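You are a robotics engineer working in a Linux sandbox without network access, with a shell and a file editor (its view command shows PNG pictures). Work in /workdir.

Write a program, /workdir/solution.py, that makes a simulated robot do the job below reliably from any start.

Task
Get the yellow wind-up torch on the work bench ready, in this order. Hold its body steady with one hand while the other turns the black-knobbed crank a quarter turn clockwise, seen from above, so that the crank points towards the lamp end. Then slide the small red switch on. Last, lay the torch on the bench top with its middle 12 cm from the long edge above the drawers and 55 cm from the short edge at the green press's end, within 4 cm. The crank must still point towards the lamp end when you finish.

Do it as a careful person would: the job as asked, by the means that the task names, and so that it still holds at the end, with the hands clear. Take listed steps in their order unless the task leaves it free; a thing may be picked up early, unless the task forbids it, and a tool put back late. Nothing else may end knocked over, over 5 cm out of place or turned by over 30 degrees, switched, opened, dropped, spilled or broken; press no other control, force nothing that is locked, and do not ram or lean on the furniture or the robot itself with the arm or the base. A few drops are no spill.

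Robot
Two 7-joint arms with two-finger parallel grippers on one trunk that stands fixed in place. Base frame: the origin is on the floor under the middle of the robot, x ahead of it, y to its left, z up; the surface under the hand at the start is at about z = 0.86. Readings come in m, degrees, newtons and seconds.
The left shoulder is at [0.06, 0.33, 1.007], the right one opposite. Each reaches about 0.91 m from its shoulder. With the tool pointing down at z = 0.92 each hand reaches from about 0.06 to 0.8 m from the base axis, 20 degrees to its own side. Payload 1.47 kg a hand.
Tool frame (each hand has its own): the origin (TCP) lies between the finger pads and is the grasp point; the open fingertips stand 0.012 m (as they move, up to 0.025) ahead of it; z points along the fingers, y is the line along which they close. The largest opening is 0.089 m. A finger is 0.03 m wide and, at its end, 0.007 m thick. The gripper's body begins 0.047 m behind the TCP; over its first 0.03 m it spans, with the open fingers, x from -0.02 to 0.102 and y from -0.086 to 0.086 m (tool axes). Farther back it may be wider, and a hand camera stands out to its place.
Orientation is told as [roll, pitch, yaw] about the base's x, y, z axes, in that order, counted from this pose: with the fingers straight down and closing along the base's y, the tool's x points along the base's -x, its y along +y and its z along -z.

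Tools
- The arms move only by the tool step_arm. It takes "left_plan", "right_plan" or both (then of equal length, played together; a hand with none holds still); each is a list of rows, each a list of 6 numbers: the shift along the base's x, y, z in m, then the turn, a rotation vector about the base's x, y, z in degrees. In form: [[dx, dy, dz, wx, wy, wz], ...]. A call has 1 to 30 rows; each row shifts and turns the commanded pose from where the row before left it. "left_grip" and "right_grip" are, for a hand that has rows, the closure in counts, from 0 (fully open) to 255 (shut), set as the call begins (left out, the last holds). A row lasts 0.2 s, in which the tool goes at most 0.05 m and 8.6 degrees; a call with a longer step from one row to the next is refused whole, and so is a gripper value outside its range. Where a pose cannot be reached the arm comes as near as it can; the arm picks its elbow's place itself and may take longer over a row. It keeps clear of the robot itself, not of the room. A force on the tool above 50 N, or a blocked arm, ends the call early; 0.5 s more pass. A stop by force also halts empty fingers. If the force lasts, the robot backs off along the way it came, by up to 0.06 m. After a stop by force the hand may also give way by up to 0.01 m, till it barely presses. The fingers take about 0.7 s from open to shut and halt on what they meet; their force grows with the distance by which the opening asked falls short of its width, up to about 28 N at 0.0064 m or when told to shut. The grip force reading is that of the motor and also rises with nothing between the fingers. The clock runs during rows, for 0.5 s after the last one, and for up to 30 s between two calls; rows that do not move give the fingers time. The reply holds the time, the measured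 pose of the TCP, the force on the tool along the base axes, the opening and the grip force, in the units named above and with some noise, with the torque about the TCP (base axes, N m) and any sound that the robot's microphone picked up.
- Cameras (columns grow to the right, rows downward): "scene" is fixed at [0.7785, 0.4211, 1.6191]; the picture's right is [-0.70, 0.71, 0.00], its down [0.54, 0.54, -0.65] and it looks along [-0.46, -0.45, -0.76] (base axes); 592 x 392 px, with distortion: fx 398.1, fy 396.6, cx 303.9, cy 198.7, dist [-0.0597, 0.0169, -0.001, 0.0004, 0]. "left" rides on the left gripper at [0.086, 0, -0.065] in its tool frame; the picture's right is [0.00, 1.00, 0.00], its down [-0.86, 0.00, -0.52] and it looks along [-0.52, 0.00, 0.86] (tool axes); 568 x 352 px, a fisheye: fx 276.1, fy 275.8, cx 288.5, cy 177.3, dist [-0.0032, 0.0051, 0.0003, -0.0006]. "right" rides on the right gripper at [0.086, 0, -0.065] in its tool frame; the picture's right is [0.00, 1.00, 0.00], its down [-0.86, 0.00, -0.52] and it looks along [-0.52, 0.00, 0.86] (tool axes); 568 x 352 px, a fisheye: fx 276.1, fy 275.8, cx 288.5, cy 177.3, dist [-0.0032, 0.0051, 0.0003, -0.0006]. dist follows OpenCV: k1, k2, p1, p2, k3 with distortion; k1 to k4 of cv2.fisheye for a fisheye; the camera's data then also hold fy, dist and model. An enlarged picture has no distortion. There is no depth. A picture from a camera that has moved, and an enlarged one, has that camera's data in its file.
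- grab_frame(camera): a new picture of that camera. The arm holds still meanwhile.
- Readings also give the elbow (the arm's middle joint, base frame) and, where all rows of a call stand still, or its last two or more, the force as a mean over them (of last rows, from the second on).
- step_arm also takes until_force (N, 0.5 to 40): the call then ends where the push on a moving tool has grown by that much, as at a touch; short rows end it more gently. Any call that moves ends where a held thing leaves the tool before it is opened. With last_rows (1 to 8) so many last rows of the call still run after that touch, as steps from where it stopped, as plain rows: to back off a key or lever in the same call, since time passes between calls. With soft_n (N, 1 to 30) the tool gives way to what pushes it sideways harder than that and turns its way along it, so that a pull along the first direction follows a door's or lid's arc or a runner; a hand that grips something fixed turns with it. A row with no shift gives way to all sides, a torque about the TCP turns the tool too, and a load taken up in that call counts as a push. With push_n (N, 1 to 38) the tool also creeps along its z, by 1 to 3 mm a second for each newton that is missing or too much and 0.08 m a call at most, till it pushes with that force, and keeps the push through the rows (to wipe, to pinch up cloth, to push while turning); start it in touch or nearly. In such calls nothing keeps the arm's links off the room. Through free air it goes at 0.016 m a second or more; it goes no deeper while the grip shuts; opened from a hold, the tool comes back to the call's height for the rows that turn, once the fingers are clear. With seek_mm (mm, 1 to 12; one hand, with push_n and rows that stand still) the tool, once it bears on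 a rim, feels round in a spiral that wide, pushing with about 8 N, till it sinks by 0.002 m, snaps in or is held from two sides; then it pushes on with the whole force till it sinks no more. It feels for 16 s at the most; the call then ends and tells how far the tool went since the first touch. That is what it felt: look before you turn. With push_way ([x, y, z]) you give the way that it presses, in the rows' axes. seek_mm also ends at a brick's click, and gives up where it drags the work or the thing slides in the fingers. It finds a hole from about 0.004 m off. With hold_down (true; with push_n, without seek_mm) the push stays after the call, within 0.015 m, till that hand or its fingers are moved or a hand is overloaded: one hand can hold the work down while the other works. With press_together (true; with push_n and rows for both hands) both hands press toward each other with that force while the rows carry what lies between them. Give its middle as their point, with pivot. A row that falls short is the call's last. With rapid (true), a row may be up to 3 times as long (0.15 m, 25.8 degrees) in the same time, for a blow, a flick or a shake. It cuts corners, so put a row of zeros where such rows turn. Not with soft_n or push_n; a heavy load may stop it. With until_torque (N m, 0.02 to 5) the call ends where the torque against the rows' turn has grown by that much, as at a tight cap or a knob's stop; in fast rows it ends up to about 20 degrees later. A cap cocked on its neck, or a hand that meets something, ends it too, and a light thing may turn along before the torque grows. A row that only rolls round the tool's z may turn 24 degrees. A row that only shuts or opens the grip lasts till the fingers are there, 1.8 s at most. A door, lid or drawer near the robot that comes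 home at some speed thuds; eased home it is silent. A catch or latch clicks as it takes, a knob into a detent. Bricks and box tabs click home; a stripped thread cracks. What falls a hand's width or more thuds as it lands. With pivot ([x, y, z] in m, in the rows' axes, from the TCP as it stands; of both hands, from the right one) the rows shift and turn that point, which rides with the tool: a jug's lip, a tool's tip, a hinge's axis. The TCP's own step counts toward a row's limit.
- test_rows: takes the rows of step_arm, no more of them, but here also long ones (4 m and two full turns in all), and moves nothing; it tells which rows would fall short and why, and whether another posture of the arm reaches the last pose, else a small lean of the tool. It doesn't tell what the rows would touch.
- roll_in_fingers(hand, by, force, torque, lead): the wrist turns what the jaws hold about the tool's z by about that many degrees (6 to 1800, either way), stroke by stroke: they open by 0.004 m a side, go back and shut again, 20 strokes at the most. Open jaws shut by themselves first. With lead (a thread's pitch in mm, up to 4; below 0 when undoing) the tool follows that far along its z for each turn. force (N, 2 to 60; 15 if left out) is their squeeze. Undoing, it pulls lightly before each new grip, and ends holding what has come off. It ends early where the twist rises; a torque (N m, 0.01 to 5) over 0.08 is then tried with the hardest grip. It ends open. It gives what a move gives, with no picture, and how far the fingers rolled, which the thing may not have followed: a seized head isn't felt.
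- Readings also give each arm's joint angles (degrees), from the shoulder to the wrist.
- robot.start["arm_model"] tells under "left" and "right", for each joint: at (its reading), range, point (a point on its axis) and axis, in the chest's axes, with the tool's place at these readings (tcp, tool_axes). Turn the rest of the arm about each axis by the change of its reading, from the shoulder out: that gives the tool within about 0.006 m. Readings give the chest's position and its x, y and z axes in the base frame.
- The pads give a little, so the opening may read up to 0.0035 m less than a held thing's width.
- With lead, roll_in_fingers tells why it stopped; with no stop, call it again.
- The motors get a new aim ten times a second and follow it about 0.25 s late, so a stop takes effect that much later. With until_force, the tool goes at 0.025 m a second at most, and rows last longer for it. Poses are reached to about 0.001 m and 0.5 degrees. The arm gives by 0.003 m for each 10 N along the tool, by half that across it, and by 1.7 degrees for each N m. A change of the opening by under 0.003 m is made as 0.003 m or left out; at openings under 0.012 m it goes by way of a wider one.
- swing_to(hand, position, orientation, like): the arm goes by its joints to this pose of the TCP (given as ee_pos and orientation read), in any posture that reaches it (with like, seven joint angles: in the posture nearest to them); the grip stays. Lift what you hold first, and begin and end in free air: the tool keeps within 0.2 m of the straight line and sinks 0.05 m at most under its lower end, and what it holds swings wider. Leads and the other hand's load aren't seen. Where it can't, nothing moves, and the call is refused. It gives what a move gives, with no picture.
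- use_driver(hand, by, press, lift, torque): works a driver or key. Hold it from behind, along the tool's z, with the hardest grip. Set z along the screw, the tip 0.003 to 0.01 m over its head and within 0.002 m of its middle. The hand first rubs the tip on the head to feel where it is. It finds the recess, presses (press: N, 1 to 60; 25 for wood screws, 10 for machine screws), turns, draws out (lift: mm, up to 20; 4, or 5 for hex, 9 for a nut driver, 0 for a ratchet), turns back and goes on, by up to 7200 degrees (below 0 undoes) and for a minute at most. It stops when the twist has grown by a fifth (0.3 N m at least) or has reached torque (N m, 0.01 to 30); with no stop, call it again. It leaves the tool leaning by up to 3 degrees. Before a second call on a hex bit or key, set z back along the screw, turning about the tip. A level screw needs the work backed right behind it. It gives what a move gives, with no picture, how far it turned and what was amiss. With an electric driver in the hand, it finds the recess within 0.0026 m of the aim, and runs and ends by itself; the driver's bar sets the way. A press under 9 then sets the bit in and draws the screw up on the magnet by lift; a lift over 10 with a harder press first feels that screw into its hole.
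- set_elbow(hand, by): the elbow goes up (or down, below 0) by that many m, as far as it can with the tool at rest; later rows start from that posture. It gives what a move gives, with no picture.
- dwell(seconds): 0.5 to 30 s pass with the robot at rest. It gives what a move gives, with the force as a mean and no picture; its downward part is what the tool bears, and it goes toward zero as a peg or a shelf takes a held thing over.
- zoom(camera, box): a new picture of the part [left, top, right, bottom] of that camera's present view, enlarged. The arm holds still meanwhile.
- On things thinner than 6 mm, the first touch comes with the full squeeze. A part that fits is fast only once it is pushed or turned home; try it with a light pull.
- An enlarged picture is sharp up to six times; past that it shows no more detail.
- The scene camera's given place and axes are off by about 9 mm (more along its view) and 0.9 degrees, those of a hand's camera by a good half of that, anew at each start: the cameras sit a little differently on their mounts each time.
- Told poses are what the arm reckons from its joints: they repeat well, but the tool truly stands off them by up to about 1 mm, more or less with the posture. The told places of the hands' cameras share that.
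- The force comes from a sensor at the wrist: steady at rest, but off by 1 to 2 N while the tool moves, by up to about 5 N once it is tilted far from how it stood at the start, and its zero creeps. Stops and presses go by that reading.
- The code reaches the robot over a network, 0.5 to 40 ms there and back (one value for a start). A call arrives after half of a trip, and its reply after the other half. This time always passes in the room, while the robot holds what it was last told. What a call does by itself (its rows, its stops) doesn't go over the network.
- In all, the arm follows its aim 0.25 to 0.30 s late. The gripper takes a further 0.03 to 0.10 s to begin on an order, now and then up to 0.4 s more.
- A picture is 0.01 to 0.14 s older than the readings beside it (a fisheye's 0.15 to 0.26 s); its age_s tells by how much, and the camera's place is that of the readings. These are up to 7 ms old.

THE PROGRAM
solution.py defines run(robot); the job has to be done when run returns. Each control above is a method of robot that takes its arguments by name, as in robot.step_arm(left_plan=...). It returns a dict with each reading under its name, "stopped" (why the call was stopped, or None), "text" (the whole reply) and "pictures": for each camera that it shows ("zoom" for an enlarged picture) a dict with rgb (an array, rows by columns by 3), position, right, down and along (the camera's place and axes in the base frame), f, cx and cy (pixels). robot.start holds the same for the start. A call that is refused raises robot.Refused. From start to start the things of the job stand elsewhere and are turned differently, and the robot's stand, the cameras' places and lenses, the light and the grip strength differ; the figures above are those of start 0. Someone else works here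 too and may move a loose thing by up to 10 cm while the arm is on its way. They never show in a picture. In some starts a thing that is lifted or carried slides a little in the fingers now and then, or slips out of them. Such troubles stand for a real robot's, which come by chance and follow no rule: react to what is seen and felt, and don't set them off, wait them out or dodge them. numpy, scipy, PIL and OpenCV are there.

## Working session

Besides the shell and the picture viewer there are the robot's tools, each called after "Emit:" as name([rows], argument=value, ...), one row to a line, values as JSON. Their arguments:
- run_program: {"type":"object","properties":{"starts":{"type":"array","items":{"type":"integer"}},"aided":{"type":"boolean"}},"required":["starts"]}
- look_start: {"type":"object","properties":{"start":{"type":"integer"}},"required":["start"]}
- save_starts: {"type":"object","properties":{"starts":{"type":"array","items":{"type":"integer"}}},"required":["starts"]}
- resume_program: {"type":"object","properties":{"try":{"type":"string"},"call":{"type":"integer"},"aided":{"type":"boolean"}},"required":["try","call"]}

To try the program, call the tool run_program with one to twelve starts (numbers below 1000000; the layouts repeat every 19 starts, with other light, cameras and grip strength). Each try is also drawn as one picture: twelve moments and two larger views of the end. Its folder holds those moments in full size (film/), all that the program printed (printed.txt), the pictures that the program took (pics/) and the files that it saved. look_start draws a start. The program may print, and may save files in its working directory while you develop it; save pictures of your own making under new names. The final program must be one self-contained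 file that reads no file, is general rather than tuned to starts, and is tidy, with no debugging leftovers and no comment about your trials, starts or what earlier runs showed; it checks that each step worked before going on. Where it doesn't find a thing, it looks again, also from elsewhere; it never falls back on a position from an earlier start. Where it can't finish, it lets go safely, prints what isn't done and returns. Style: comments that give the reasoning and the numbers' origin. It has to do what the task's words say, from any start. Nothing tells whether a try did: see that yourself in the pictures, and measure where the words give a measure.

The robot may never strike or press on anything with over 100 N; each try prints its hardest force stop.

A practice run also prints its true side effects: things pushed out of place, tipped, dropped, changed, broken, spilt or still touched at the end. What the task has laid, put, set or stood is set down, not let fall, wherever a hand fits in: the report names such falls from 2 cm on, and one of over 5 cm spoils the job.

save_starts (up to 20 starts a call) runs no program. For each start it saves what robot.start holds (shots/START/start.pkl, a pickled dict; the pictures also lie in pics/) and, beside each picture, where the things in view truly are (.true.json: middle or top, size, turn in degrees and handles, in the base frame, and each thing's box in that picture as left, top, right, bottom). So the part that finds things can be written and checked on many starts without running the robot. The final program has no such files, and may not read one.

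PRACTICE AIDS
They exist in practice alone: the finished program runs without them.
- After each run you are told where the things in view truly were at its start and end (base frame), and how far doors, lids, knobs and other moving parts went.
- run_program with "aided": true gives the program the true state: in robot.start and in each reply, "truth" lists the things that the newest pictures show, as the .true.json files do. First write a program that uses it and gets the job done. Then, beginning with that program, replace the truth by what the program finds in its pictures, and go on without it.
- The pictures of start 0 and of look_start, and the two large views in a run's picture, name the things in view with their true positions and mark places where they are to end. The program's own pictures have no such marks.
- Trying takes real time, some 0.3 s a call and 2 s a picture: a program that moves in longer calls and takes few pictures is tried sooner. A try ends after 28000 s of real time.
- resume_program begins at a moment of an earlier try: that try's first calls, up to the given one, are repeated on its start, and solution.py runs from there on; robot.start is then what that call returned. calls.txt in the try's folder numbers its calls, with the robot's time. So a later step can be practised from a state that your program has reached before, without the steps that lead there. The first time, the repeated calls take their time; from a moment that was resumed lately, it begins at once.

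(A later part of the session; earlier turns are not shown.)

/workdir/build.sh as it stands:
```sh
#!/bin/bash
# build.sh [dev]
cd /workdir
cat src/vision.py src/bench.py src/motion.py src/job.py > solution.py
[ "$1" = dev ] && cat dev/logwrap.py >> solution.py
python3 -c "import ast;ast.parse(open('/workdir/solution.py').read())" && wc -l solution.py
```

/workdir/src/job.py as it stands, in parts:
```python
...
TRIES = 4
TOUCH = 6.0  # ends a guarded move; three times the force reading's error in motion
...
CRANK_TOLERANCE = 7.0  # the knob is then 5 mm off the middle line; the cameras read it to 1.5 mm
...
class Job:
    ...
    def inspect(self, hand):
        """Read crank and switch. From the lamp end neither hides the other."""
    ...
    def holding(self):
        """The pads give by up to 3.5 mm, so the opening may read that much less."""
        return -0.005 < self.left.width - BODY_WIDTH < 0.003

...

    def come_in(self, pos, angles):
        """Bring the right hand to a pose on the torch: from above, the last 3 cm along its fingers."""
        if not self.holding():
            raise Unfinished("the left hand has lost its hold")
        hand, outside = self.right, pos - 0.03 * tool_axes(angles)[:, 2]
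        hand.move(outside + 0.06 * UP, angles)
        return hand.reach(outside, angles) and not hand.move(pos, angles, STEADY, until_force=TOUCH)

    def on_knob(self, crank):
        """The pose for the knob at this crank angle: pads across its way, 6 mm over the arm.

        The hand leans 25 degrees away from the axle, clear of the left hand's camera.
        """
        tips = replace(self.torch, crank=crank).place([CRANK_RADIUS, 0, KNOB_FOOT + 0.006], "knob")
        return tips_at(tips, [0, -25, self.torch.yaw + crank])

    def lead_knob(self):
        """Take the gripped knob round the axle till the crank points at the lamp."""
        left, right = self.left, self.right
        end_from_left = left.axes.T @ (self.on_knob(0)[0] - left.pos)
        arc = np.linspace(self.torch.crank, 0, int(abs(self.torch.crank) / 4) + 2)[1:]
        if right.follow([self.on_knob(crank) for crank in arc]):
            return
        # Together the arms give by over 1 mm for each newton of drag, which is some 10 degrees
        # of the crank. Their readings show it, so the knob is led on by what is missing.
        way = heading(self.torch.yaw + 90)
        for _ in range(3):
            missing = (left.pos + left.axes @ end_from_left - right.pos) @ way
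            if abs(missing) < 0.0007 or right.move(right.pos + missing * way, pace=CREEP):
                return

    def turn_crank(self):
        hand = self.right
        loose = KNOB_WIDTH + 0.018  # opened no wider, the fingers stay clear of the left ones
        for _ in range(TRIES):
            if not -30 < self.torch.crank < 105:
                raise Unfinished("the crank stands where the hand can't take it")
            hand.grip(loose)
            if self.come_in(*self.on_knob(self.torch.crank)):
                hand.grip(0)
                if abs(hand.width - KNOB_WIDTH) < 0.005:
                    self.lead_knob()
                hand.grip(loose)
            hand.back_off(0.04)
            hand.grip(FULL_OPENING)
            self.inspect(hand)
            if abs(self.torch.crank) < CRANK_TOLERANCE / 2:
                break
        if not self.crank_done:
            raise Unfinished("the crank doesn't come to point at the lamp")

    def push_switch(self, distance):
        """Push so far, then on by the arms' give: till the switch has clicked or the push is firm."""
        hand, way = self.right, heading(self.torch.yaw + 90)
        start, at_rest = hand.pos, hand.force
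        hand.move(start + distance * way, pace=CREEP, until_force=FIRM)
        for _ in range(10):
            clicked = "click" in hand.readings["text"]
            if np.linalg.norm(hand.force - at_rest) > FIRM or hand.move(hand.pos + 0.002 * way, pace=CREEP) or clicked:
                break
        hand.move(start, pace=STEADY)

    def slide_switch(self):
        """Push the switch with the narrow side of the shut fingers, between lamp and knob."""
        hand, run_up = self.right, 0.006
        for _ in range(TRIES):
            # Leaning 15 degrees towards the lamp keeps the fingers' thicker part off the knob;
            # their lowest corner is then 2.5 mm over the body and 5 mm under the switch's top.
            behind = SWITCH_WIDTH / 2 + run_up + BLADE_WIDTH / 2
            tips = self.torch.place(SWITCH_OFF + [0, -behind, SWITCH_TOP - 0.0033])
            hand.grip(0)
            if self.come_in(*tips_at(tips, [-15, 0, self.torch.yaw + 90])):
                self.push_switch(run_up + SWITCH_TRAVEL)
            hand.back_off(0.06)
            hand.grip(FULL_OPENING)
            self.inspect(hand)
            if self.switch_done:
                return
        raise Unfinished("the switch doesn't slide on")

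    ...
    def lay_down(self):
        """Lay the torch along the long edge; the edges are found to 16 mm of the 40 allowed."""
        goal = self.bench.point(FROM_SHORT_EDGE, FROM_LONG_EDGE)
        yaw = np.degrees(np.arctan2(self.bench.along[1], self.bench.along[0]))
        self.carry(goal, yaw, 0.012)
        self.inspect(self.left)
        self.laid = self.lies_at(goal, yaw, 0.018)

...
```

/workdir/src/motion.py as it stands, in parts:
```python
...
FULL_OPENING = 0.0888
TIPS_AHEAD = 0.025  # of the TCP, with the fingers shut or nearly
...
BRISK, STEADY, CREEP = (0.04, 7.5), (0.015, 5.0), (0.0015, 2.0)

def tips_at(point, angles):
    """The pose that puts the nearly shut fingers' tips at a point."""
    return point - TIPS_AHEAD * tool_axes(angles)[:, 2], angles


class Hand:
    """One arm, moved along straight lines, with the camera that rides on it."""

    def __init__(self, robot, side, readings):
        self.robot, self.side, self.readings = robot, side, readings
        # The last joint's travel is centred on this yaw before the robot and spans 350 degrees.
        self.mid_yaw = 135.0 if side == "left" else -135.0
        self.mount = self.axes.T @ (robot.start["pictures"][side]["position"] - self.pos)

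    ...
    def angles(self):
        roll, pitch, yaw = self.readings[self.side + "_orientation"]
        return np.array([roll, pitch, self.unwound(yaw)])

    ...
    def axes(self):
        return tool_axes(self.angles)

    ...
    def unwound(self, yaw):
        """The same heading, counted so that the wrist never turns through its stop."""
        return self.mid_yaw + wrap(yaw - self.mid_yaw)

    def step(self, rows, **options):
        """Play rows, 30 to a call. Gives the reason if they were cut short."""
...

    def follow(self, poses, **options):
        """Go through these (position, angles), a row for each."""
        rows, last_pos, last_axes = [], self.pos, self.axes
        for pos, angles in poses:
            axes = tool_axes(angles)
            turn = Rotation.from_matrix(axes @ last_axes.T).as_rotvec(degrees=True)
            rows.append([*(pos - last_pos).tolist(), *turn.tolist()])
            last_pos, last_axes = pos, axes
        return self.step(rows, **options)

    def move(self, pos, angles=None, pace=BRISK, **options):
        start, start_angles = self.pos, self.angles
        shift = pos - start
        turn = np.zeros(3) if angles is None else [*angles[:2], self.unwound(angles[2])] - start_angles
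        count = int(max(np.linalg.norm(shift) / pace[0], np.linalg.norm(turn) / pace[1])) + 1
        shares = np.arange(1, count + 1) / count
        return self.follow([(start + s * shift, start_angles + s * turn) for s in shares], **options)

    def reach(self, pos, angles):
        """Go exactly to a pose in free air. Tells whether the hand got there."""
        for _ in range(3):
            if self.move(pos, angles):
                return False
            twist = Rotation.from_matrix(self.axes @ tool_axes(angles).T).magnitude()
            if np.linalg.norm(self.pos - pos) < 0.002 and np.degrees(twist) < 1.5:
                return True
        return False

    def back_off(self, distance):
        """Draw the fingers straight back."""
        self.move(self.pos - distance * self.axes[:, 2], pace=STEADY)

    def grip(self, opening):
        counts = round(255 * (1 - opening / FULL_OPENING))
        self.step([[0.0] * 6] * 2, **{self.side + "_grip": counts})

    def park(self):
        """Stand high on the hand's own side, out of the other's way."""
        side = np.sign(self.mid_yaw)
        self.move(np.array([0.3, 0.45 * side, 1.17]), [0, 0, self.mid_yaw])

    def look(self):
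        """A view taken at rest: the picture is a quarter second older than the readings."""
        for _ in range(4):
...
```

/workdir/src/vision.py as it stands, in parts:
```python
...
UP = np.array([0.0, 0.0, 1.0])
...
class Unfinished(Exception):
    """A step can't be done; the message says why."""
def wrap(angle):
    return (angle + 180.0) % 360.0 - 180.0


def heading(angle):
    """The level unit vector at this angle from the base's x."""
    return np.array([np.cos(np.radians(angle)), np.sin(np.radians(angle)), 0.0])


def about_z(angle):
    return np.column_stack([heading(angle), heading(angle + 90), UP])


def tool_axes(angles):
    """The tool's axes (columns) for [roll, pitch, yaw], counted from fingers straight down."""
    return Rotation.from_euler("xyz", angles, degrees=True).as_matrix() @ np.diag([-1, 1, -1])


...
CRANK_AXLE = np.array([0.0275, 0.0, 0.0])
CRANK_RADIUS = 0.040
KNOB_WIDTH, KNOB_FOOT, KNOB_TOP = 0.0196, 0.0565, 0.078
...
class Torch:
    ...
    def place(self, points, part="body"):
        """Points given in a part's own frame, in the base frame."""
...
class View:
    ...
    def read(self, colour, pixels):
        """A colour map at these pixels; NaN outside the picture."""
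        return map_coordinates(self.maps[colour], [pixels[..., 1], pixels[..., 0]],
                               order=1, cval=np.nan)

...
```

Emit:
run_program(starts=[1,2,5,6,9,10,11,12], aided=true)

```text
start 1: the program ran to its end; ended at 195 s after 125 calls; force stops 0; side effects: none; picture: runs/010_start1/film.png
truly, at the start (base frame, m): wind-up torch middle [0.476, 0.045, 0.883], turned -132.0 degrees; torch crank middle [0.438, 0.042, 0.917], turned to 0.0 degrees (shut 0.0, open 360.0); torch switch middle [0.493, 0.077, 0.904], slid to -0.0 (shut 0.0, open 0.012); bench top top [0.958, 0.527, 0.86], turned 45.0 degrees
truly, at the end (base frame, m): wind-up torch middle [0.632, 0.199, 0.883], turned 45.0 degrees; torch crank middle [0.633, 0.2, 0.917], turned to 90.3 degrees (shut 0.0, open 360.0); torch switch middle [0.604, 0.176, 0.904], slid to 0.012 (shut 0.0, open 0.012); bench top top [0.958, 0.527, 0.86], turned 45.0 degrees; kitchen scale tare button middle [0.593, -0.388, 0.879], slid to -0.0 (shut 0.0, open 0.002)
truly, parts that move: torch crank turns from 0 (shut) to 360 (open) degrees: 0 at the start, -0.2 to 98.5 on the way, 90.3 at the end; torch switch slides from 0 (shut) to 12 (open) mm: -0 at the start, -0 to 12 on the way, 12 at the end; kitchen scale tare button slides from 0 (shut) to 2 (open) mm: -0 at the start, -0 to -0 on the way, -0 at the end; bench far right top drawer slides from 0 (shut) to 347 (open) mm: 0 at the start, 0 to 0 on the way, 0 at the end; press ram slides from 0 (shut) to 80 (open) mm: -0 at the start, -0 to -0 on the way, -0 at the end; print button slides from 0 (shut) to 3 (open) mm: -0 at the start, -0 to -0 on the way, -0 at the end; label word dial turns from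 -60 (shut) to 60 (open) degrees: -0 at the start, -0 to -0 on the way, -0 at the end
Done: switch on, crank 1 degrees off the lamp, middle 12.1 cm from the long edge and 54.0 cm from the short one.

start 2: the program ran to its end; ended at 192 s after 129 calls; force stops 0; side effects: none; picture: runs/010_start2/film.png
truly, at the start (base frame, m): wind-up torch middle [0.346, -0.084, 0.883], turned 161.0 degrees; torch crank middle [0.328, -0.051, 0.917], turned to 0.0 degrees (shut 0.0, open 360.0); torch switch middle [0.382, -0.088, 0.904], slid to -0.0 (shut 0.0, open 0.012); bench top top [0.958, 0.527, 0.86], turned 45.0 degrees
truly, at the end (base frame, m): wind-up torch middle [0.649, 0.22, 0.883], turned 45.0 degrees; torch crank middle [0.65, 0.222, 0.917], turned to 90.6 degrees (shut 0.0, open 360.0); torch switch middle [0.621, 0.198, 0.904], slid to 0.012 (shut 0.0, open 0.012); bench top top [0.958, 0.527, 0.86], turned 45.0 degrees; kitchen scale tare button middle [0.593, -0.388, 0.879], slid to -0.0 (shut 0.0, open 0.002)
truly, parts that move: torch crank turns from 0 (shut) to 360 (open) degrees: 0 at the start, -1.4 to 93.8 on the way, 90.6 at the end; torch switch slides from 0 (shut) to 12 (open) mm: -0 at the start, -0 to 12 on the way, 12 at the end; kitchen scale tare button slides from 0 (shut) to 2 (open) mm: -0 at the start, -0 to -0 on the way, -0 at the end; bench far right top drawer slides from 0 (shut) to 347 (open) mm: 0 at the start, 0 to 0 on the way, 0 at the end; press ram slides from 0 (shut) to 80 (open) mm: -0 at the start, -0 to -0 on the way, -0 at the end; print button slides from 0 (shut) to 3 (open) mm: -0 at the start, -0 to -0 on the way, -0 at the end; label word dial turns from -60 (shut) to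 60 (open) degrees: -0 at the start, -0 to -0 on the way, -0 at the end; battery test button slides from 0 (shut) to 3 (open) mm: -0 at the start, -0 to -0 on the way, -0 at the end
Done: switch on, crank 1 degrees off the lamp, middle 12.1 cm from the long edge and 55.1 cm from the short one.

start 5: the program ran to its end; ended at 230 s after 151 calls; force stops 0; side effects: none; picture: runs/010_start5/film.png
truly, at the start (base frame, m): wind-up torch middle [0.482, 0.088, 0.883], turned -107.0 degrees; torch crank middle [0.449, 0.069, 0.917], turned to 0.0 degrees (shut 0.0, open 360.0); torch switch middle [0.484, 0.124, 0.904], slid to -0.0 (shut 0.0, open 0.012); bench top top [0.994, 0.491, 0.86], turned 45.0 degrees
truly, at the end (base frame, m): wind-up torch middle [0.669, 0.174, 0.883], turned 45.0 degrees; torch crank middle [0.67, 0.175, 0.917], turned to 89.6 degrees (shut 0.0, open 360.0); torch switch middle [0.64, 0.152, 0.904], slid to 0.012 (shut 0.0, open 0.012); bench top top [0.994, 0.491, 0.86], turned 45.0 degrees; kitchen scale tare button middle [0.629, -0.424, 0.879], slid to -0.0 (shut 0.0, open 0.002)
truly, parts that move: torch crank turns from 0 (shut) to 360 (open) degrees: 0 at the start, -1.7 to 102.5 on the way, 89.6 at the end; torch switch slides from 0 (shut) to 12 (open) mm: -0 at the start, -0 to 12 on the way, 12 at the end; kitchen scale tare button slides from 0 (shut) to 2 (open) mm: -0 at the start, -0 to -0 on the way, -0 at the end; bench far right top drawer slides from 0 (shut) to 347 (open) mm: 0 at the start, 0 to 0 on the way, 0 at the end; bench far right second drawer slides from 0 (shut) to 347 (open) mm: 0 at the start, 0 to 0 on the way, 0 at the end; print button slides from 0 (shut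) to 3 (open) mm: -0 at the start, -0 to -0 on the way, -0 at the end; label word dial turns from -60 (shut) to 60 (open) degrees: -0 at the start, -0 to -0 on the way, -0 at the end
Done: switch on, crank 0 degrees off the lamp, middle 11.9 cm from the long edge and 55.2 cm from the short one.

start 6: the program ran to its end; ended at 194 s after 126 calls; force stops 0; side effects: none; picture: runs/010_start6/film.png
truly, at the start (base frame, m): wind-up torch middle [0.431, -0.032, 0.883], turned -86.0 degrees; torch crank middle [0.407, -0.061, 0.917], turned to 0.0 degrees (shut 0.0, open 360.0); torch switch middle [0.421, 0.003, 0.904], slid to -0.0 (shut 0.0, open 0.012); bench top top [0.958, 0.527, 0.86], turned 45.0 degrees
truly, at the end (base frame, m): wind-up torch middle [0.644, 0.208, 0.883], turned 45.0 degrees; torch crank middle [0.645, 0.21, 0.917], turned to 91.8 degrees (shut 0.0, open 360.0); torch switch middle [0.616, 0.186, 0.904], slid to 0.0119 (shut 0.0, open 0.012); bench top top [0.958, 0.527, 0.86], turned 45.0 degrees; kitchen scale tare button middle [0.593, -0.388, 0.879], slid to -0.0 (shut 0.0, open 0.002)
truly, parts that move: torch crank turns from 0 (shut) to 360 (open) degrees: 0 at the start, -3.8 to 94.3 on the way, 91.8 at the end; torch switch slides from 0 (shut) to 12 (open) mm: -0 at the start, -0 to 12 on the way, 11.9 at the end; kitchen scale tare button slides from 0 (shut) to 2 (open) mm: -0 at the start, -0 to -0 on the way, -0 at the end; bench far right top drawer slides from 0 (shut) to 347 (open) mm: 0 at the start, 0 to 0 on the way, 0 at the end; press ram slides from 0 (shut) to 80 (open) mm: -0 at the start, -0 to -0 on the way, -0 at the end; print button slides from 0 (shut) to 3 (open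) mm: -0 at the start, -0 to -0 on the way, -0 at the end; label word dial turns from -60 (shut) to 60 (open) degrees: -0 at the start, -0 to -0 on the way, -0 at the end; battery test button slides from 0 (shut) to 3 (open) mm: -0 at the start, -0 to -0 on the way, -0 at the end
Done: switch on, crank 1 degrees off the lamp, middle 12.0 cm from the long edge and 54.9 cm from the short one.

start 9: the program ran to its end; ended at 233 s after 157 calls; force stops 0; side effects: none; picture: runs/010_start9/film.png
truly, at the start (base frame, m): wind-up torch middle [0.449, 0.03, 0.883], turned 78.0 degrees; torch crank middle [0.48, 0.052, 0.917], turned to 0.0 degrees (shut 0.0, open 360.0); torch switch middle [0.45, -0.006, 0.904], slid to -0.0 (shut 0.0, open 0.012); bench top top [0.958, 0.527, 0.86], turned 45.0 degrees; kitchen scale tare button middle [0.593, -0.388, 0.879], slid to -0.0 (shut 0.0, open 0.002)
truly, at the end (base frame, m): wind-up torch middle [0.64, 0.209, 0.883], turned 46.0 degrees; torch crank middle [0.641, 0.211, 0.917], turned to 90.4 degrees (shut 0.0, open 360.0); torch switch middle [0.612, 0.186, 0.904], slid to 0.012 (shut 0.0, open 0.012); bench top top [0.958, 0.527, 0.86], turned 45.0 degrees; kitchen scale tare button middle [0.593, -0.388, 0.879], slid to -0.0 (shut 0.0, open 0.002)
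truly, parts that move: torch crank turns from 0 (shut) to 360 (open) degrees: 0 at the start, -1.1 to 98.5 on the way, 90.4 at the end; torch switch slides from 0 (shut) to 12 (open) mm: -0 at the start, -0 to 12 on the way, 12 at the end; kitchen scale tare button slides from 0 (shut) to 2 (open) mm: -0 at the start, -0 to -0 on the way, -0 at the end; bench far right top drawer slides from 0 (shut) to 347 (open) mm: 0 at the start, 0 to 0 on the way, 0 at the end; press ram slides from 0 (shut) to 80 (open) mm: -0 at the start, -0 to -0 on the way, -0 at the end; print button slides from 0 (shut) to 3 (open) mm: -0 at the start, -0 to -0 on the way, -0 at the end; label word dial turns from -60 (shut) to 60 (open) degrees: -0 at the start, -0 to -0 on the way, -0 at the end
Done: switch on, crank 1 degrees off the lamp, middle 12.0 cm from the long edge and 55.1 cm from the short one.

start 10: the program ran to its end; ended at 174 s after 110 calls; force stops 0; side effects: none; picture: runs/010_start10/film.png
truly, at the start (base frame, m): wind-up torch middle [0.388, -0.061, 0.883], turned 66.0 degrees; torch crank middle [0.423, -0.047, 0.917], turned to 0.0 degrees (shut 0.0, open 360.0); torch switch middle [0.381, -0.097, 0.904], slid to -0.0 (shut 0.0, open 0.012); bench top top [0.994, 0.562, 0.86], turned 45.0 degrees
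truly, at the end (base frame, m): wind-up torch middle [0.68, 0.239, 0.883], turned 45.0 degrees; torch crank middle [0.681, 0.241, 0.917], turned to 91.9 degrees (shut 0.0, open 360.0); torch switch middle [0.652, 0.217, 0.904], slid to 0.012 (shut 0.0, open 0.012); bench top top [0.994, 0.562, 0.86], turned 45.0 degrees; kitchen scale tare button middle [0.629, -0.353, 0.879], slid to -0.0 (shut 0.0, open 0.002)
truly, parts that move: torch crank turns from 0 (shut) to 360 (open) degrees: 0 at the start, -1.1 to 92.2 on the way, 91.9 at the end; torch switch slides from 0 (shut) to 12 (open) mm: -0 at the start, -0 to 12 on the way, 12 at the end; kitchen scale tare button slides from 0 (shut) to 2 (open) mm: -0 at the start, -0 to -0 on the way, -0 at the end; bench far right top drawer slides from 0 (shut) to 347 (open) mm: 0 at the start, 0 to 0 on the way, 0 at the end; press ram slides from 0 (shut) to 80 (open) mm: -0 at the start, -0 to -0 on the way, -0 at the end; print button slides from 0 (shut) to 3 (open) mm: -0 at the start, -0 to -0 on the way, -0 at the end; label word dial turns from -60 (shut) to 60 (open) degrees: -0 at the start, -0 to -0 on the way, -0 at the end; battery test button slides from 0 (shut) to 3 (open) mm: -0 at the start, -0 to -0 on the way, -0 at the end
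Done: switch on, crank 2 degrees off the lamp, middle 12.1 cm from the long edge and 55.1 cm from the short one.

start 11: the program ran to its end; ended at 214 s after 138 calls; force stops 0; side effects: none; picture: runs/010_start11/film.png
truly, at the start (base frame, m): wind-up torch middle [0.319, -0.02, 0.883], turned 29.0 degrees; torch crank middle [0.356, -0.029, 0.917], turned to 0.0 degrees (shut 0.0, open 360.0); torch switch middle [0.292, -0.044, 0.904], slid to -0.0 (shut 0.0, open 0.012); bench top top [0.958, 0.527, 0.86], turned 45.0 degrees; kitchen scale tare button middle [0.593, -0.388, 0.879], slid to -0.0 (shut 0.0, open 0.002)
truly, at the end (base frame, m): wind-up torch middle [0.65, 0.207, 0.883], turned 45.0 degrees; torch crank middle [0.651, 0.209, 0.917], turned to 92.2 degrees (shut 0.0, open 360.0); torch switch middle [0.622, 0.185, 0.904], slid to 0.012 (shut 0.0, open 0.012); bench top top [0.958, 0.527, 0.86], turned 45.0 degrees; kitchen scale tare button middle [0.593, -0.388, 0.879], slid to -0.0 (shut 0.0, open 0.002)
truly, parts that move: torch crank turns from 0 (shut) to 360 (open) degrees: 0 at the start, -1.2 to 96.2 on the way, 92.2 at the end; torch switch slides from 0 (shut) to 12 (open) mm: -0 at the start, -0 to 12 on the way, 12 at the end; kitchen scale tare button slides from 0 (shut) to 2 (open) mm: -0 at the start, -0 to -0 on the way, -0 at the end; bench far right top drawer slides from 0 (shut) to 347 (open) mm: 0 at the start, 0 to 0 on the way, 0 at the end; label word dial turns from -60 (shut) to 60 (open) degrees: -0 at the start, -0 to -0 on the way, -0 at the end; battery test button slides from 0 (shut) to 3 (open) mm: -0 at the start, -0 to -0 on the way, -0 at the end; print button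 slides from 0 (shut) to 3 (open) mm: -0 at the start, -0 to -0 on the way, -0 at the end
Done: switch on, crank 2 degrees off the lamp, middle 12.0 cm from the long edge and 55.0 cm from the short one.

start 12: the program ran to its end; ended at 258 s after 175 calls; force stops 0; side effects: none; picture: runs/010_start12/film.png
truly, at the start (base frame, m): wind-up torch middle [0.427, -0.049, 0.883], turned -48.0 degrees; torch crank middle [0.426, -0.087, 0.917], turned to 0.0 degrees (shut 0.0, open 360.0); torch switch middle [0.397, -0.028, 0.904], slid to -0.0 (shut 0.0, open 0.012); bench top top [0.958, 0.527, 0.86], turned 45.0 degrees
truly, at the end (base frame, m): wind-up torch middle [0.642, 0.22, 0.883], turned 45.0 degrees; torch crank middle [0.644, 0.221, 0.917], turned to 88.1 degrees (shut 0.0, open 360.0); torch switch middle [0.614, 0.198, 0.904], slid to 0.012 (shut 0.0, open 0.012); bench top top [0.958, 0.527, 0.86], turned 45.0 degrees; kitchen scale tare button middle [0.593, -0.388, 0.879], slid to -0.0 (shut 0.0, open 0.002)
truly, parts that move: torch crank turns from 0 (shut) to 360 (open) degrees: 0 at the start, -0.6 to 100.3 on the way, 88.1 at the end; torch switch slides from 0 (shut) to 12 (open) mm: -0 at the start, -0 to 12 on the way, 12 at the end; kitchen scale tare button slides from 0 (shut) to 2 (open) mm: -0 at the start, -0 to -0 on the way, -0 at the end; bench far right top drawer slides from 0 (shut) to 347 (open) mm: 0 at the start, 0 to 0 on the way, 0 at the end; press ram slides from 0 (shut) to 80 (open) mm: -0 at the start, -0 to -0 on the way, -0 at the end; label word dial turns from -60 (shut) to 60 (open) degrees: -0 at the start, -0 to -0 on the way, -0 at the end; battery test button slides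 from 0 (shut) to 3 (open) mm: -0 at the start, -0 to -0 on the way, -0 at the end; print button slides from 0 (shut) to 3 (open) mm: -0 at the start, -0 to -0 on the way, -0 at the end
Done: switch on, crank 2 degrees off the lamp, middle 12.0 cm from the long edge and 55.0 cm from the short one.
```

```bash
cd /workdir && python3 dev/report.py 010; grep -E "lead_knob|turn_crank/grip.*255|turn_crank/inspect.*picture|SEEN" runs/010_start5/log.txt | grep -A14 -m1 "grip.*255" | cut -c1-280; echo; grep -E "turn_crank|SEEN" runs/010_start6/log.txt | grep -A12 -m1 "come_in/move" | cut -c1-280;  grep -B3 -A3 -E "SEEN.* -[0-9]\.[0-9] -?0\.0$" runs/010_start6/log.txt | tail -12 | cut -c1-250
```

```text
010_start1 grasps 2 tail 1 search 0 cal 6 crank ['-7.7', '2.3'] F 12.9 pushes 1 F 3.4 insp 5 [116, -57, -92, 153, 12, 5, -90]
       183.0: stopped in row 9 (left hand): the force on the tool changed by as much as was asked; the commanded pose now li
010_start2 grasps 2 tail 1 search 0 cal 6 crank ['-3.8', '-1.3'] F 12.7 pushes 1 F 8.1 insp 5 [116, -45, -86, 149, 53, 13, -120]
       37.9: stopped in row 7 (left hand): the force on the tool changed by as much as was asked; the commanded pose now li
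       178.7: stopped in row 14 (left hand): the force on the tool changed by as much as was asked; the commanded pose now l
010_start5 grasps 3 tail 1 search 0 cal 6 crank ['-11.6', '0.0'] F 15.0 pushes 1 F 7.8 insp 5 [121, -52, -90, 147, 36, 7, -107]
010_start6 grasps 2 tail 1 search 0 cal 6 crank ['-3.8', '-2.1'] F 9.4 pushes 1 F 9.2 insp 5 [113, -95, -98, 144, -77, 32, -26]
       42.2: stopped in row 7 (left hand): the force on the tool changed by as much as was asked; the commanded pose now li
       181.9: stopped in row 9 (left hand): the force on the tool changed by as much as was asked; the commanded pose now li
010_start9 grasps 3 tail 1 search 0 cal 6 crank ['-9.0', '4.7', '1.4'] F 16.2 pushes 1 F 4.2 insp 6 [116, -61, -96, 152, -8, 6, -75]
       199.6: stopped in row 9 (left hand): the force on the tool changed by as much as was asked; the commanded pose now li
010_start10 grasps 2 tail 1 search 0 cal 6 crank ['-2.3'] F 9.8 pushes 1 F 2.9 insp 4 [50, 0, -25, 144, 91, 52, -138]
010_start11 grasps 2 tail 1 search 0 cal 6 crank ['-6.4', '-4.5', '-1.6'] F 14.4 pushes 1 F 3.0 insp 6 [79, 1, -55, 144, 90, 53, -139]
010_start12 grasps 3 tail 1 search 0 cal 6 crank ['-10.2', '3.6', '3.7', '3.3'] F 15.2 pushes 1 F 1.9 insp 7 [116, -68, -100, 149, -39, 10, -52]
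       223.0: stopped in row 8 (left hand): the force on the tool changed by as much as was asked; the commanded pose now li
83 126.4 work_controls/turn_crank/grip r 2 {'right_grip': 255} [0.4632, -0.0242, 0.9453] [0.2, -25.4, -179.7] F [-0.3, 0.3, 1.7] w 0.02 q [14, 28, 22, 85, 4, 90, 34] | oF [-0.9, 0.2, 0.5] oT [0.07, -0.08, 0.11] ow 0.0521 
84 131.6 work_controls/turn_crank/lead_knob r 23  [0.4155, -0.0761, 0.9453] [-0.5, -24.7, 89.5] F [5.2, 1.7, 0.5] w 0.0197 q [9, -13, 18, 138, 36, 48, 94] | oF [-5.8, -0.7, 0.9] oT [-0.04, -0.03, -0.38] ow 0.0521 
85 133.6 work_controls/turn_crank/lead_knob/move r 7  [0.4096, -0.0772, 0.9454] [-0.8, -24.8, 89.0] F [11.8, 0.0, 0.1] w 0.0197 q [9, -14, 18, 139, 36, 47, 94] | oF [-11.9, 0.3, 2.0] oT [-0.27, -0.44, -0.56] ow 0.0521 
86 135.5 work_controls/turn_crank/lead_knob/move r 7  [0.4012, -0.0792, 0.9458] [-0.9, -24.7, 88.7] F [14.2, -3.3, 0.1] w 0.0197 q [9, -16, 18, 141, 37, 47, 95] | oF [-14.4, 2.8, 3.0] oT [-0.18, -0.57, -0.71] ow 0.0521 
87 136.5 work_controls/turn_crank/lead_knob/move r 2  [0.3973, -0.0793, 0.9456] [-0.7, -24.7, 88.8] F [12.3, -4.3, 0.2] w 0.0197 q [9, -17, 18, 142, 37, 48, 95] | oF [-13.8, 3.9, 2.7] oT [-0.23, -0.44, -0.61] ow 0.0521 
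93 work_controls/turn_crank/inspect/glance/look picture {'camera': 'right'}
      SEEN [ 0.4125 -0.0516  0.8596] yaw 89.5 crank -11.6 slide -0.3 {'body': 0.98, 'lamp': 0.43, 'switch': 1.0, 'knob': 0.88} TRUE [0.413, -0.053, 0.883] 90.0 101.7 0.0
98 150.5 work_controls/turn_crank/grip r 2 {'right_grip': 255} [0.4023, -0.0737, 0.946] [0.0, -25.3, 78.2] F [-1.2, -0.5, 0.1] w 0.02 q [8, -18, 21, 143, 38, 43, 105] | oF [0.1, -0.3, 0.5] oT [-0.11, 0.02, 0.1] ow 0.0521 
99 151.7 work_controls/turn_crank/lead_knob r 3  [0.4106, -0.0738, 0.9461] [0.2, -24.9, 89.1] F [-5.8, 1.8, 3.1] w 0.0197 q [8, -13, 18, 138, 36, 48, 94] | oF [4.1, -1.7, -0.1] oT [-0.03, 0.06, 0.55] ow 0.0521 
100 153.1 work_controls/turn_crank/lead_knob/move r 4  [0.4142, -0.0727, 0.946] [0.5, -24.9, 89.6] F [-10.2, 1.0, 4.5] w 0.0197 q [8, -12, 18, 137, 36, 49, 94] | oF [7.7, -1.6, -0.3] oT [-0.09, 0.21, 0.56] ow 0.0521 
101 154.4 work_controls/turn_crank/lead_knob/move r 4  [0.4179, -0.0722, 0.9462] [0.8, -24.9, 89.8] F [-12.7, 2.0, 6.2] w 0.0197 q [8, -11, 18, 136, 35, 49, 94] | oF [10.5, -1.7, 0.5] oT [0.04, 0.19, 0.66] ow 0.0521 
102 155.8 work_controls/turn_crank/lead_knob/move r 4  [0.4224, -0.0724, 0.9461] [0.9, -24.9, 89.8] F [-13.8, 0.1, 6.0] w 0.02 q [8, -10, 18, 135, 35, 49, 94] | oF [11.4, -1.0, 0.1] oT [-0.06, 0.26, 0.72] ow 0.0521 
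109 work_controls/turn_crank/inspect/glance/look picture {'camera': 'right'}
      SEEN [ 0.4129 -0.052   0.8593] yaw 90.0 crank 0.0 slide 0.0 {'body': 0.98, 'lamp': 0.43, 'switch': 0.94, 'knob': 1.0} TRUE [0.413, -0.053, 0.883] 91.0 89.7 0.0
      SEEN [ 0.4129 -0.0518  0.859 ] yaw 89.9 crank 0.1 slide 12.3 {'body': 1.0, 'lamp': 0.43, 'switch': 1.0, 'knob': 1.0} TRUE [0.413, -0.053, 0.883] 90.0 89.6 0.012

57 94.4 work_controls/turn_crank/come_in/move r 13  [0.4642, -0.0141, 1.0331] [-0.2, -24.8, -177.0] F [0.2, -0.1, 0.1] w 0.0372 q [27, 27, 7, 69, 10, 105, 32] | oF [0.6, -0.1, 0.0] oT [-0.03, 0.17, -0.05] ow 0.052 
58 95.4 work_controls/turn_crank/come_in/reach/move r 2  [0.4641, -0.0131, 0.9713] [0.0, -25.2, -177.2] F [0.0, -0.1, 0.4] w 0.0372 q [27, 28, 7, 79, 9, 96, 30] | oF [1.7, -0.5, 0.6] oT [0.12, 0.2, -0.05] ow 0.052 
59 97.1 work_controls/turn_crank/come_in/move r 2 {'until_force': 6.0} [0.4525, -0.0143, 0.9458] [0.0, -25.1, -176.7] F [0.4, 0.3, 0.1] w 0.0372 q [27, 26, 8, 86, 9, 91, 29] | oF [0.8, 0.1, 0.3] oT [0.01, 0.17, -0.05] ow 0.052 
60 98.5 work_controls/turn_crank/grip r 2 {'right_grip': 255} [0.4522, -0.0143, 0.9457] [0.0, -25.1, -176.7] F [-0.2, -0.5, 1.7] w 0.0196 q [27, 26, 8, 86, 9, 91, 29] | oF [0.4, 0.8, 0.9] oT [0.14, 0.37, -0.06] ow 0.052 
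61 103.8 work_controls/turn_crank/lead_knob r 24  [0.4034, -0.0684, 0.9455] [-0.2, -24.9, 89.4] F [4.4, -0.1, 0.9] w 0.0196 q [23, -14, 5, 140, 33, 46, 98] | oF [-2.4, -0.9, 0.5] oT [-0.23, 0.04, -0.25] ow 0.052 
62 105.2 work_controls/turn_crank/lead_knob/move r 4  [0.4003, -0.069, 0.9456] [-0.4, -24.8, 88.9] F [7.3, -0.4, -0.1] w 0.0196 q [27, -14, 2, 141, 32, 45, 100] | oF [-5.6, -0.5, 0.5] oT [-0.1, 0.0, -0.27] ow 0.052 
63 106.5 work_controls/turn_crank/lead_knob/move r 4  [0.3959, -0.0701, 0.9453] [-0.5, -24.8, 88.8] F [9.3, -1.2, -0.2] w 0.0196 q [27, -15, 2, 142, 32, 45, 100] | oF [-7.5, 0.3, 1.0] oT [0.02, -0.22, -0.46] ow 0.052 
64 107.5 work_controls/turn_crank/lead_knob/move r 2  [0.3924, -0.0705, 0.9455] [-0.4, -24.8, 88.7] F [8.7, -2.6, -0.1] w 0.0196 q [27, -16, 3, 142, 32, 45, 100] | oF [-7.4, 1.5, 0.7] oT [0.0, -0.16, -0.44] ow 0.052 
65 109.8 work_controls/turn_crank/grip r 2 {'right_grip': 147} [0.3939, -0.0714, 0.9455] [-0.4, -24.9, 88.3] F [0.6, -0.3, -0.2] w 0.038 q [27, -16, 3, 142, 32, 44, 100] | oF [1.3, 0.0, 0.2] oT [-0.07, 0.15, 0.03] ow 0.052 
66 110.9 work_controls/turn_crank/back_off/move r 3  [0.387, -0.0843, 0.981] [0.1, -24.7, 89.6] F [0.6, -0.3, -0.3] w 0.0376 q [25, -20, 2, 140, 29, 52, 101] | oF [1.3, 0.3, 0.3] oT [0.0, 0.18, -0.06] ow 0.052 
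67 112.3 work_controls/turn_crank/grip r 2 {'right_grip': 0} [0.387, -0.0843, 0.9809] [0.1, -24.7, 89.6] F [0.5, -0.6, -0.4] w 0.0888 q [25, -20, 2, 140, 29, 52, 101] | oF [1.0, 0.4, 0.1] oT [-0.06, 0.16, -0.01] ow 0.052 
68 113.2 work_controls/turn_crank/inspect/glance/move r 2  [0.4011, -0.0665, 1.023] [-0.1, -10.1, 89.5] F [0.2, -0.2, -0.5] w 0.0888 q [23, -14, 10, 124, 12, 65, 118] | oF [1.1, 0.1, 0.1] oT [-0.08, 0.14, 0.03] ow 0.052 
70 work_controls/turn_crank/inspect/glance/look picture {'camera': 'right'}
      SEEN [ 0.4027 -0.0449  0.8601] yaw 89.3 crank 94.1 slide 0.0 {'body': 1.0, 'lamp': 1.0, 'switch': 0.0, 'knob': 1.0} TRUE [0.402, -0.045, 0.883] 90.0 -3.2 0.0
47 75.8 work_controls/hold_tail/grasp/reach/move l 1  [0.4043, 0.0902, 0.9359] [0.5, 60.1, 89.5] F [1.0, -0.1, -0.1] w 0.0888 q [97, -99, -89, 148, -62, 46, -37] | oF [0.2, 0.0, -0.2] oT [-0.01, 0.03, 0.0] ow 0.0888 
48 80.0 work_controls/hold_tail/grasp/move l 7 {'until_force': 6.0} [0.4036, 0.012, 0.8915] [0.3, 60.0, 89.8] F [1.0, 0.2, 0.2] w 0.0884 q [113, -95, -98, 144, -77, 32, -26] | oF [0.2, 0.1, -0.2] oT [-0.03, 0.02, 0.0] ow 0.0888 
50 work_controls/hold_tail/grasp/look picture {'camera': 'left'}
      SEEN [ 0.4035 -0.0451  0.8596] yaw 89.3 crank 93.9 slide 0.0 {'body': 0.94, 'lamp': 1.0, 'switch': 0.0, 'knob': 0.93} TRUE [0.402, -0.045, 0.883] 90.0 -3.2 0.0
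51 83.0 work_controls/hold_tail/grasp/grip l 2 {'left_grip': 255} [0.4036, 0.0121, 0.8918] [0.3, 60.0, 89.8] F [0.8, 0.9, 0.2] w 0.052 q [113, -95, -98, 144, -77, 32, -26] | oF [0.0, 0.2, -0.3] oT [-0.03, -0.01, 0.0] ow 0.0888 
52 87.4 work_controls/inspect/glance/move r 19  [0.4035, -0.0651, 1.0229] [0.0, -10.1, 89.3] F [0.3, -0.4, -0.3] w 0.0888 q [26, -13, 7, 123, 11, 65, 119] | oF [1.0, -0.4, 0.9] oT [0.1, 0.17, 0.02] ow 0.052 
55 work_controls/inspect/glance/look picture {'camera': 'right'}
      SEEN [ 0.4012 -0.0444  0.8592] yaw 89.7 crank 93.4 slide -0.1 {'body': 0.98, 'lamp': 0.43, 'switch': 0.88, 'knob': 0.62} TRUE [0.402, -0.045, 0.883] 89.0 -3.5 0.0
56 91.2 work_controls/turn_crank/grip r 2 {'right_grip': 147} [0.4031, -0.0654, 1.023] [0.0, -10.1, 89.5] F [0.1, -0.2, -0.4] w 0.0372 q [26, -13, 7, 123, 11, 65, 119] | oF [1.1, 0.6, 0.3] oT [-0.02, 0.2, -0.09] ow 0.052 
57 94.4 work_controls/turn_crank/come_in/move r 13  [0.4642, -0.0141, 1.0331] [-0.2, -24.8, -177.0] F [0.2, -0.1, 0.1] w 0.0372 q [27, 27, 7, 69, 10, 105, 32] | oF [0.6, -0.1, 0.0] oT [-0.03, 0.17, -0.05] ow 0.052 
58 95.4 work_controls/turn_crank/come_in/reach/move r 2  [0.4641, -0.0131, 0.9713] [0.0, -25.2, -177.2] F [0.0, -0.1, 0.4] w 0.0372 q [27, 28, 7, 79, 9, 96, 30] | oF [1.7, -0.5, 0.6] oT [0.12, 0.2, -0.05] ow 0.052 
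```

```bash
cd /workdir && cat src/vision.py src/bench.py src/motion.py > solution.py; cat >> solution.py <<'E'
LOOSE=False
def run(robot):
    np.set_printoptions(precision=4,suppress=True)
    rd=dict(robot.start); robot.start['pictures']={'left':{'position':np.zeros(3)},'right':{'position':np.zeros(3)}}
    L,R=Hand(robot,'left',rd),Hand(robot,'right',rd)
    T0=Torch(np.array([0.4128,-0.0518,0.86]),89.7)
    def on(c): return tips_at(replace(T0,crank=c).place([CRANK_RADIUS,0,KNOB_FOOT+0.006],'knob'),[0,-25,T0.yaw+c])
    l0,A0=L.pos,L.axes
    def show(tag):
        g=robot.grab_frame(camera='left');T={t['name']:t for t in g['truth']}
        axle=L.pos+L.axes@A0.T@(T0.place(CRANK_AXLE)-l0); tips=R.pos+TIPS_AHEAD*R.axes[:,2]; d=tips-axle
        est=90-wrap(np.degrees(np.arctan2(d[1],d[0]))-180-T0.yaw-(L.angles[2]-y0))
        print(tag,'F',rd['right_ft_force'],'Tz',rd['right_wrist_torque'][2],'w',R.width,'handyaw %.1f'%(-180-R.angles[2]),'est %.1f'%est,'true',T['torch crank']['now'])
    y0=L.angles[2]
    if LOOSE: R.grip(KNOB_WIDTH+0.003)
    show('start')
    prev=90
    for c in (60,30,0,-4,-8,-12):
        a=[on(x) for x in np.linspace(prev,c,int((prev-c)/4)+2)]
        rows=[[*(q[0]-p[0]).tolist(),*Rotation.from_matrix(tool_axes(q[1])@tool_axes(p[1]).T).as_rotvec(degrees=True).tolist()] for p,q in zip(a,a[1:])]
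        R.step(rows);show(c);prev=c
    R.grip(0.04);show('open')
E
```

```text
(no output)
```

Emit:
resume_program(try="010_start5", call=83, aided=true)

```text
start 5: the program ran to its end; ended at 138 s after 15 calls; force stops 0; side effects: torch is still touched; picture: runs/011_start5/film.png
truly, at the start (base frame, m): wind-up torch middle [0.482, 0.088, 0.883], turned -107.0 degrees; torch crank middle [0.449, 0.069, 0.917], turned to 0.0 degrees (shut 0.0, open 360.0); torch switch middle [0.484, 0.124, 0.904], slid to -0.0 (shut 0.0, open 0.012); bench top top [0.994, 0.491, 0.86], turned 45.0 degrees
truly, at the end (base frame, m): wind-up torch middle [0.413, -0.053, 0.883], turned 90.0 degrees; torch crank middle [0.414, -0.051, 0.917], turned to 87.5 degrees (shut 0.0, open 360.0); torch switch middle [0.421, -0.089, 0.904], slid to 0.0 (shut 0.0, open 0.012); bench top top [0.994, 0.491, 0.86], turned 45.0 degrees; bench far right top drawer middle [0.534, -0.067, 0.706], slid to 0.0 (shut 0.0, open 0.347); soap scrap middle [0.757, -0.036, 0.868], turned 37.0 degrees; soap scrap middle [0.792, 0.0, 0.868], turned 45.0 degrees; soap scrap dish middle [0.792, 0.0, 0.867], turned -132.0 degrees; bench far right second drawer middle [0.534, -0.067, 0.526], slid to 0.0 (shut 0.0, open 0.347); soap scrap middle [0.827, 0.035, 0.868], turned 53.0 degrees; kitchen scale tare button middle [0.629, -0.424, 0.879], slid to -0.0 (shut 0.0, open 0.002)
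truly, parts that move: torch crank turns from 0 (shut) to 360 (open) degrees: 0 at the start, -1.7 to 87.5 on the way, 87.5 at the end; torch switch slides from 0 (shut) to 12 (open) mm: -0 at the start, -0 to -0 on the way, 0 at the end; kitchen scale tare button slides from 0 (shut) to 2 (open) mm: -0 at the start, -0 to -0 on the way, -0 at the end; bench far right top drawer slides from 0 (shut) to 347 (open) mm: 0 at the start, 0 to 0 on the way, 0 at the end; bench far right second drawer slides from 0 (shut) to 347 (open) mm: 0 at the start, 0 to 0 on the way, 0 at the end
start F [-0.3, 0.3, 1.7] Tz -0.02 w 0.02 handyaw -0.3 est -0.5 true -1.7
60 F [1.1, 6.4, 1.5] Tz 0.05 w 0.0197 handyaw 29.4 est 19.6 true 19.1
30 F [2.9, 4.5, 1.3] Tz 0.07 w 0.0197 handyaw 59.6 est 48.0 true 47.9
0 F [6.3, 0.5, 0.6] Tz 0.04 w 0.0197 handyaw 89.6 est 75.9 true 76.0
-4 F [6.0, -0.4, 1.4] Tz 0.03 w 0.0197 handyaw 93.8 est 79.2 true 79.7
-8 F [5.5, -2.6, 1.3] Tz -0.03 w 0.0197 handyaw 97.8 est 83.1 true 83.4
-12 F [5.2, -2.5, 1.4] Tz -0.01 w 0.0197 handyaw 102.0 est 86.8 true 87.3
open F [-0.1, 0.1, 0.2] Tz 0.0 w 0.04 handyaw 101.8 est 94.6 true 87.5
```

```bash
cd /workdir && python3 - <<'E'
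s=open('src/job.py').read()
a=s.index('    def on_knob(self'); b=s.index('    def push_switch(self')
s=s[:a]+'''    def lead_knob(self):
        """Take the gripped knob round the axle till the crank points at the lamp.

        Together the arms give by over 1 mm for each newton of drag, some 10 degrees of the
        crank in all. Their readings show it, so the knob is led on by what is still missing.
        The hand turns with the crank: the knob doesn't spin freely between the pads.
        """
        left, right = self.left, self.right
        to_axle = left.axes.T @ (self.torch.place(CRANK_AXLE) - left.pos)
        to_lamp = left.axes.T @ heading(self.torch.yaw + 180)
        for _ in range(TRIES):
            axle = left.pos + left.axes @ to_axle
            knob = right.pos + TIPS_AHEAD * right.axes[:, 2]
            missing = wrap(bearing(knob - axle) - bearing(left.axes @ to_lamp))
            count = int(abs(missing) / 4) + 1  # rows of 4 degrees at most
            if abs(missing) < 1 or right.step([[0, 0, 0, 0, 0, -missing / count]] * count,
                                              pivot=(axle - right.pos).tolist()):
                return

    def turn_crank(self):
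        hand = self.right
        loose = KNOB_WIDTH + 0.018  # opened no wider, the fingers stay clear of the left ones
        for _ in range(TRIES):
            if not -30 < self.torch.crank < 110:
                raise Unfinished("the crank stands where the hand can't take it")
            # Pads across the knob's way and 6 mm over the arm. Leaning 25 degrees away from
            # the axle keeps the hand clear of the left one's camera.
            tips = self.torch.place([CRANK_RADIUS, 0, KNOB_FOOT + 0.006], "knob")
            hand.grip(loose)
            if self.come_in(tips, [0, -25, self.torch.yaw + self.torch.crank]):
                hand.grip(0)
                if abs(hand.width - KNOB_WIDTH) < 0.005:
                    self.lead_knob()
                hand.grip(loose)
            hand.back_off(0.04)
            hand.grip(FULL_OPENING)
            self.inspect(hand)
            if abs(self.torch.crank) < CRANK_TOLERANCE / 2:
                break
        if not self.crank_done:
            raise Unfinished("the crank doesn't come to point at the lamp")

'''+s[b:]
a=s.index('    def come_in(self'); b=s.index('    def lead_knob(self')
s=s[:a]+'''    def come_in(self, tips, angles):
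        """Bring the right fingertips to a point: from above, the last 3 cm along the fingers."""
        if not self.holding():
            raise Unfinished("the left hand has lost its hold")
        hand, ahead = self.right, tool_axes(angles)[:, 2]
        target = tips - TIPS_AHEAD * ahead
        outside = target - 0.03 * ahead
        hand.move(outside + 0.06 * UP, angles)
        return hand.reach(outside, angles) and not hand.move(target, angles, STEADY, until_force=TOUCH)

'''+s[b:]
s=s.replace("self.come_in(*tips_at(tips, [-15, 0, self.torch.yaw + 90]))","self.come_in(tips, [-15, 0, self.torch.yaw + 90])")
s=s.replace("np.degrees(np.arctan2(self.bench.along[1], self.bench.along[0]))","bearing(self.bench.along)")
open('src/job.py','w').write(s)

s=open('src/vision.py').read()
s=s.replace('''def about_z(angle):''','''def bearing(vector):
    return float(np.degrees(np.arctan2(vector[1], vector[0])))


def about_z(angle):''')
open('src/vision.py','w').write(s)

s=open('src/motion.py').read()
a=s.index('def tips_at'); b=s.index('class Hand:')
s=s[:a]+s[b:]
a=s.index('    def follow('); b=s.index('    def reach(')
s=s[:a]+'''    def move(self, pos, angles=None, pace=BRISK, **options):
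        """Go straight to a pose, turning evenly on the way. Gives the reason if stopped."""
        start = self.angles
        shift = pos - self.pos
        turn = np.zeros(3) if angles is None else [*angles[:2], self.unwound(angles[2])] - start
        count = int(max(np.linalg.norm(shift) / pace[0], np.linalg.norm(turn) / pace[1])) + 1
        axes = [tool_axes(start + share * turn) for share in np.linspace(0, 1, count + 1)]
        turns = [Rotation.from_matrix(after @ before.T).as_rotvec(degrees=True)
                 for before, after in zip(axes, axes[1:])]
        return self.step([[*(shift / count).tolist(), *turn.tolist()] for turn in turns], **options)

'''+s[b:]
s=s.replace('''        self.move(np.array([0.3, 0.45 * side, 1.17]), [0, 0, self.mid_yaw])
''','''        self.move(np.array([0.3, 0.45 * side, 1.17]), [0, 0, self.mid_yaw])
        # The elbow drifts sideways as the arm works; at its highest it is clear of everything.
        self.readings.update(self.robot.set_elbow(hand=self.side, by=0.2))
''')
open('src/motion.py','w').write(s)
E
./build.sh dev
```

```text
863 solution.py
```

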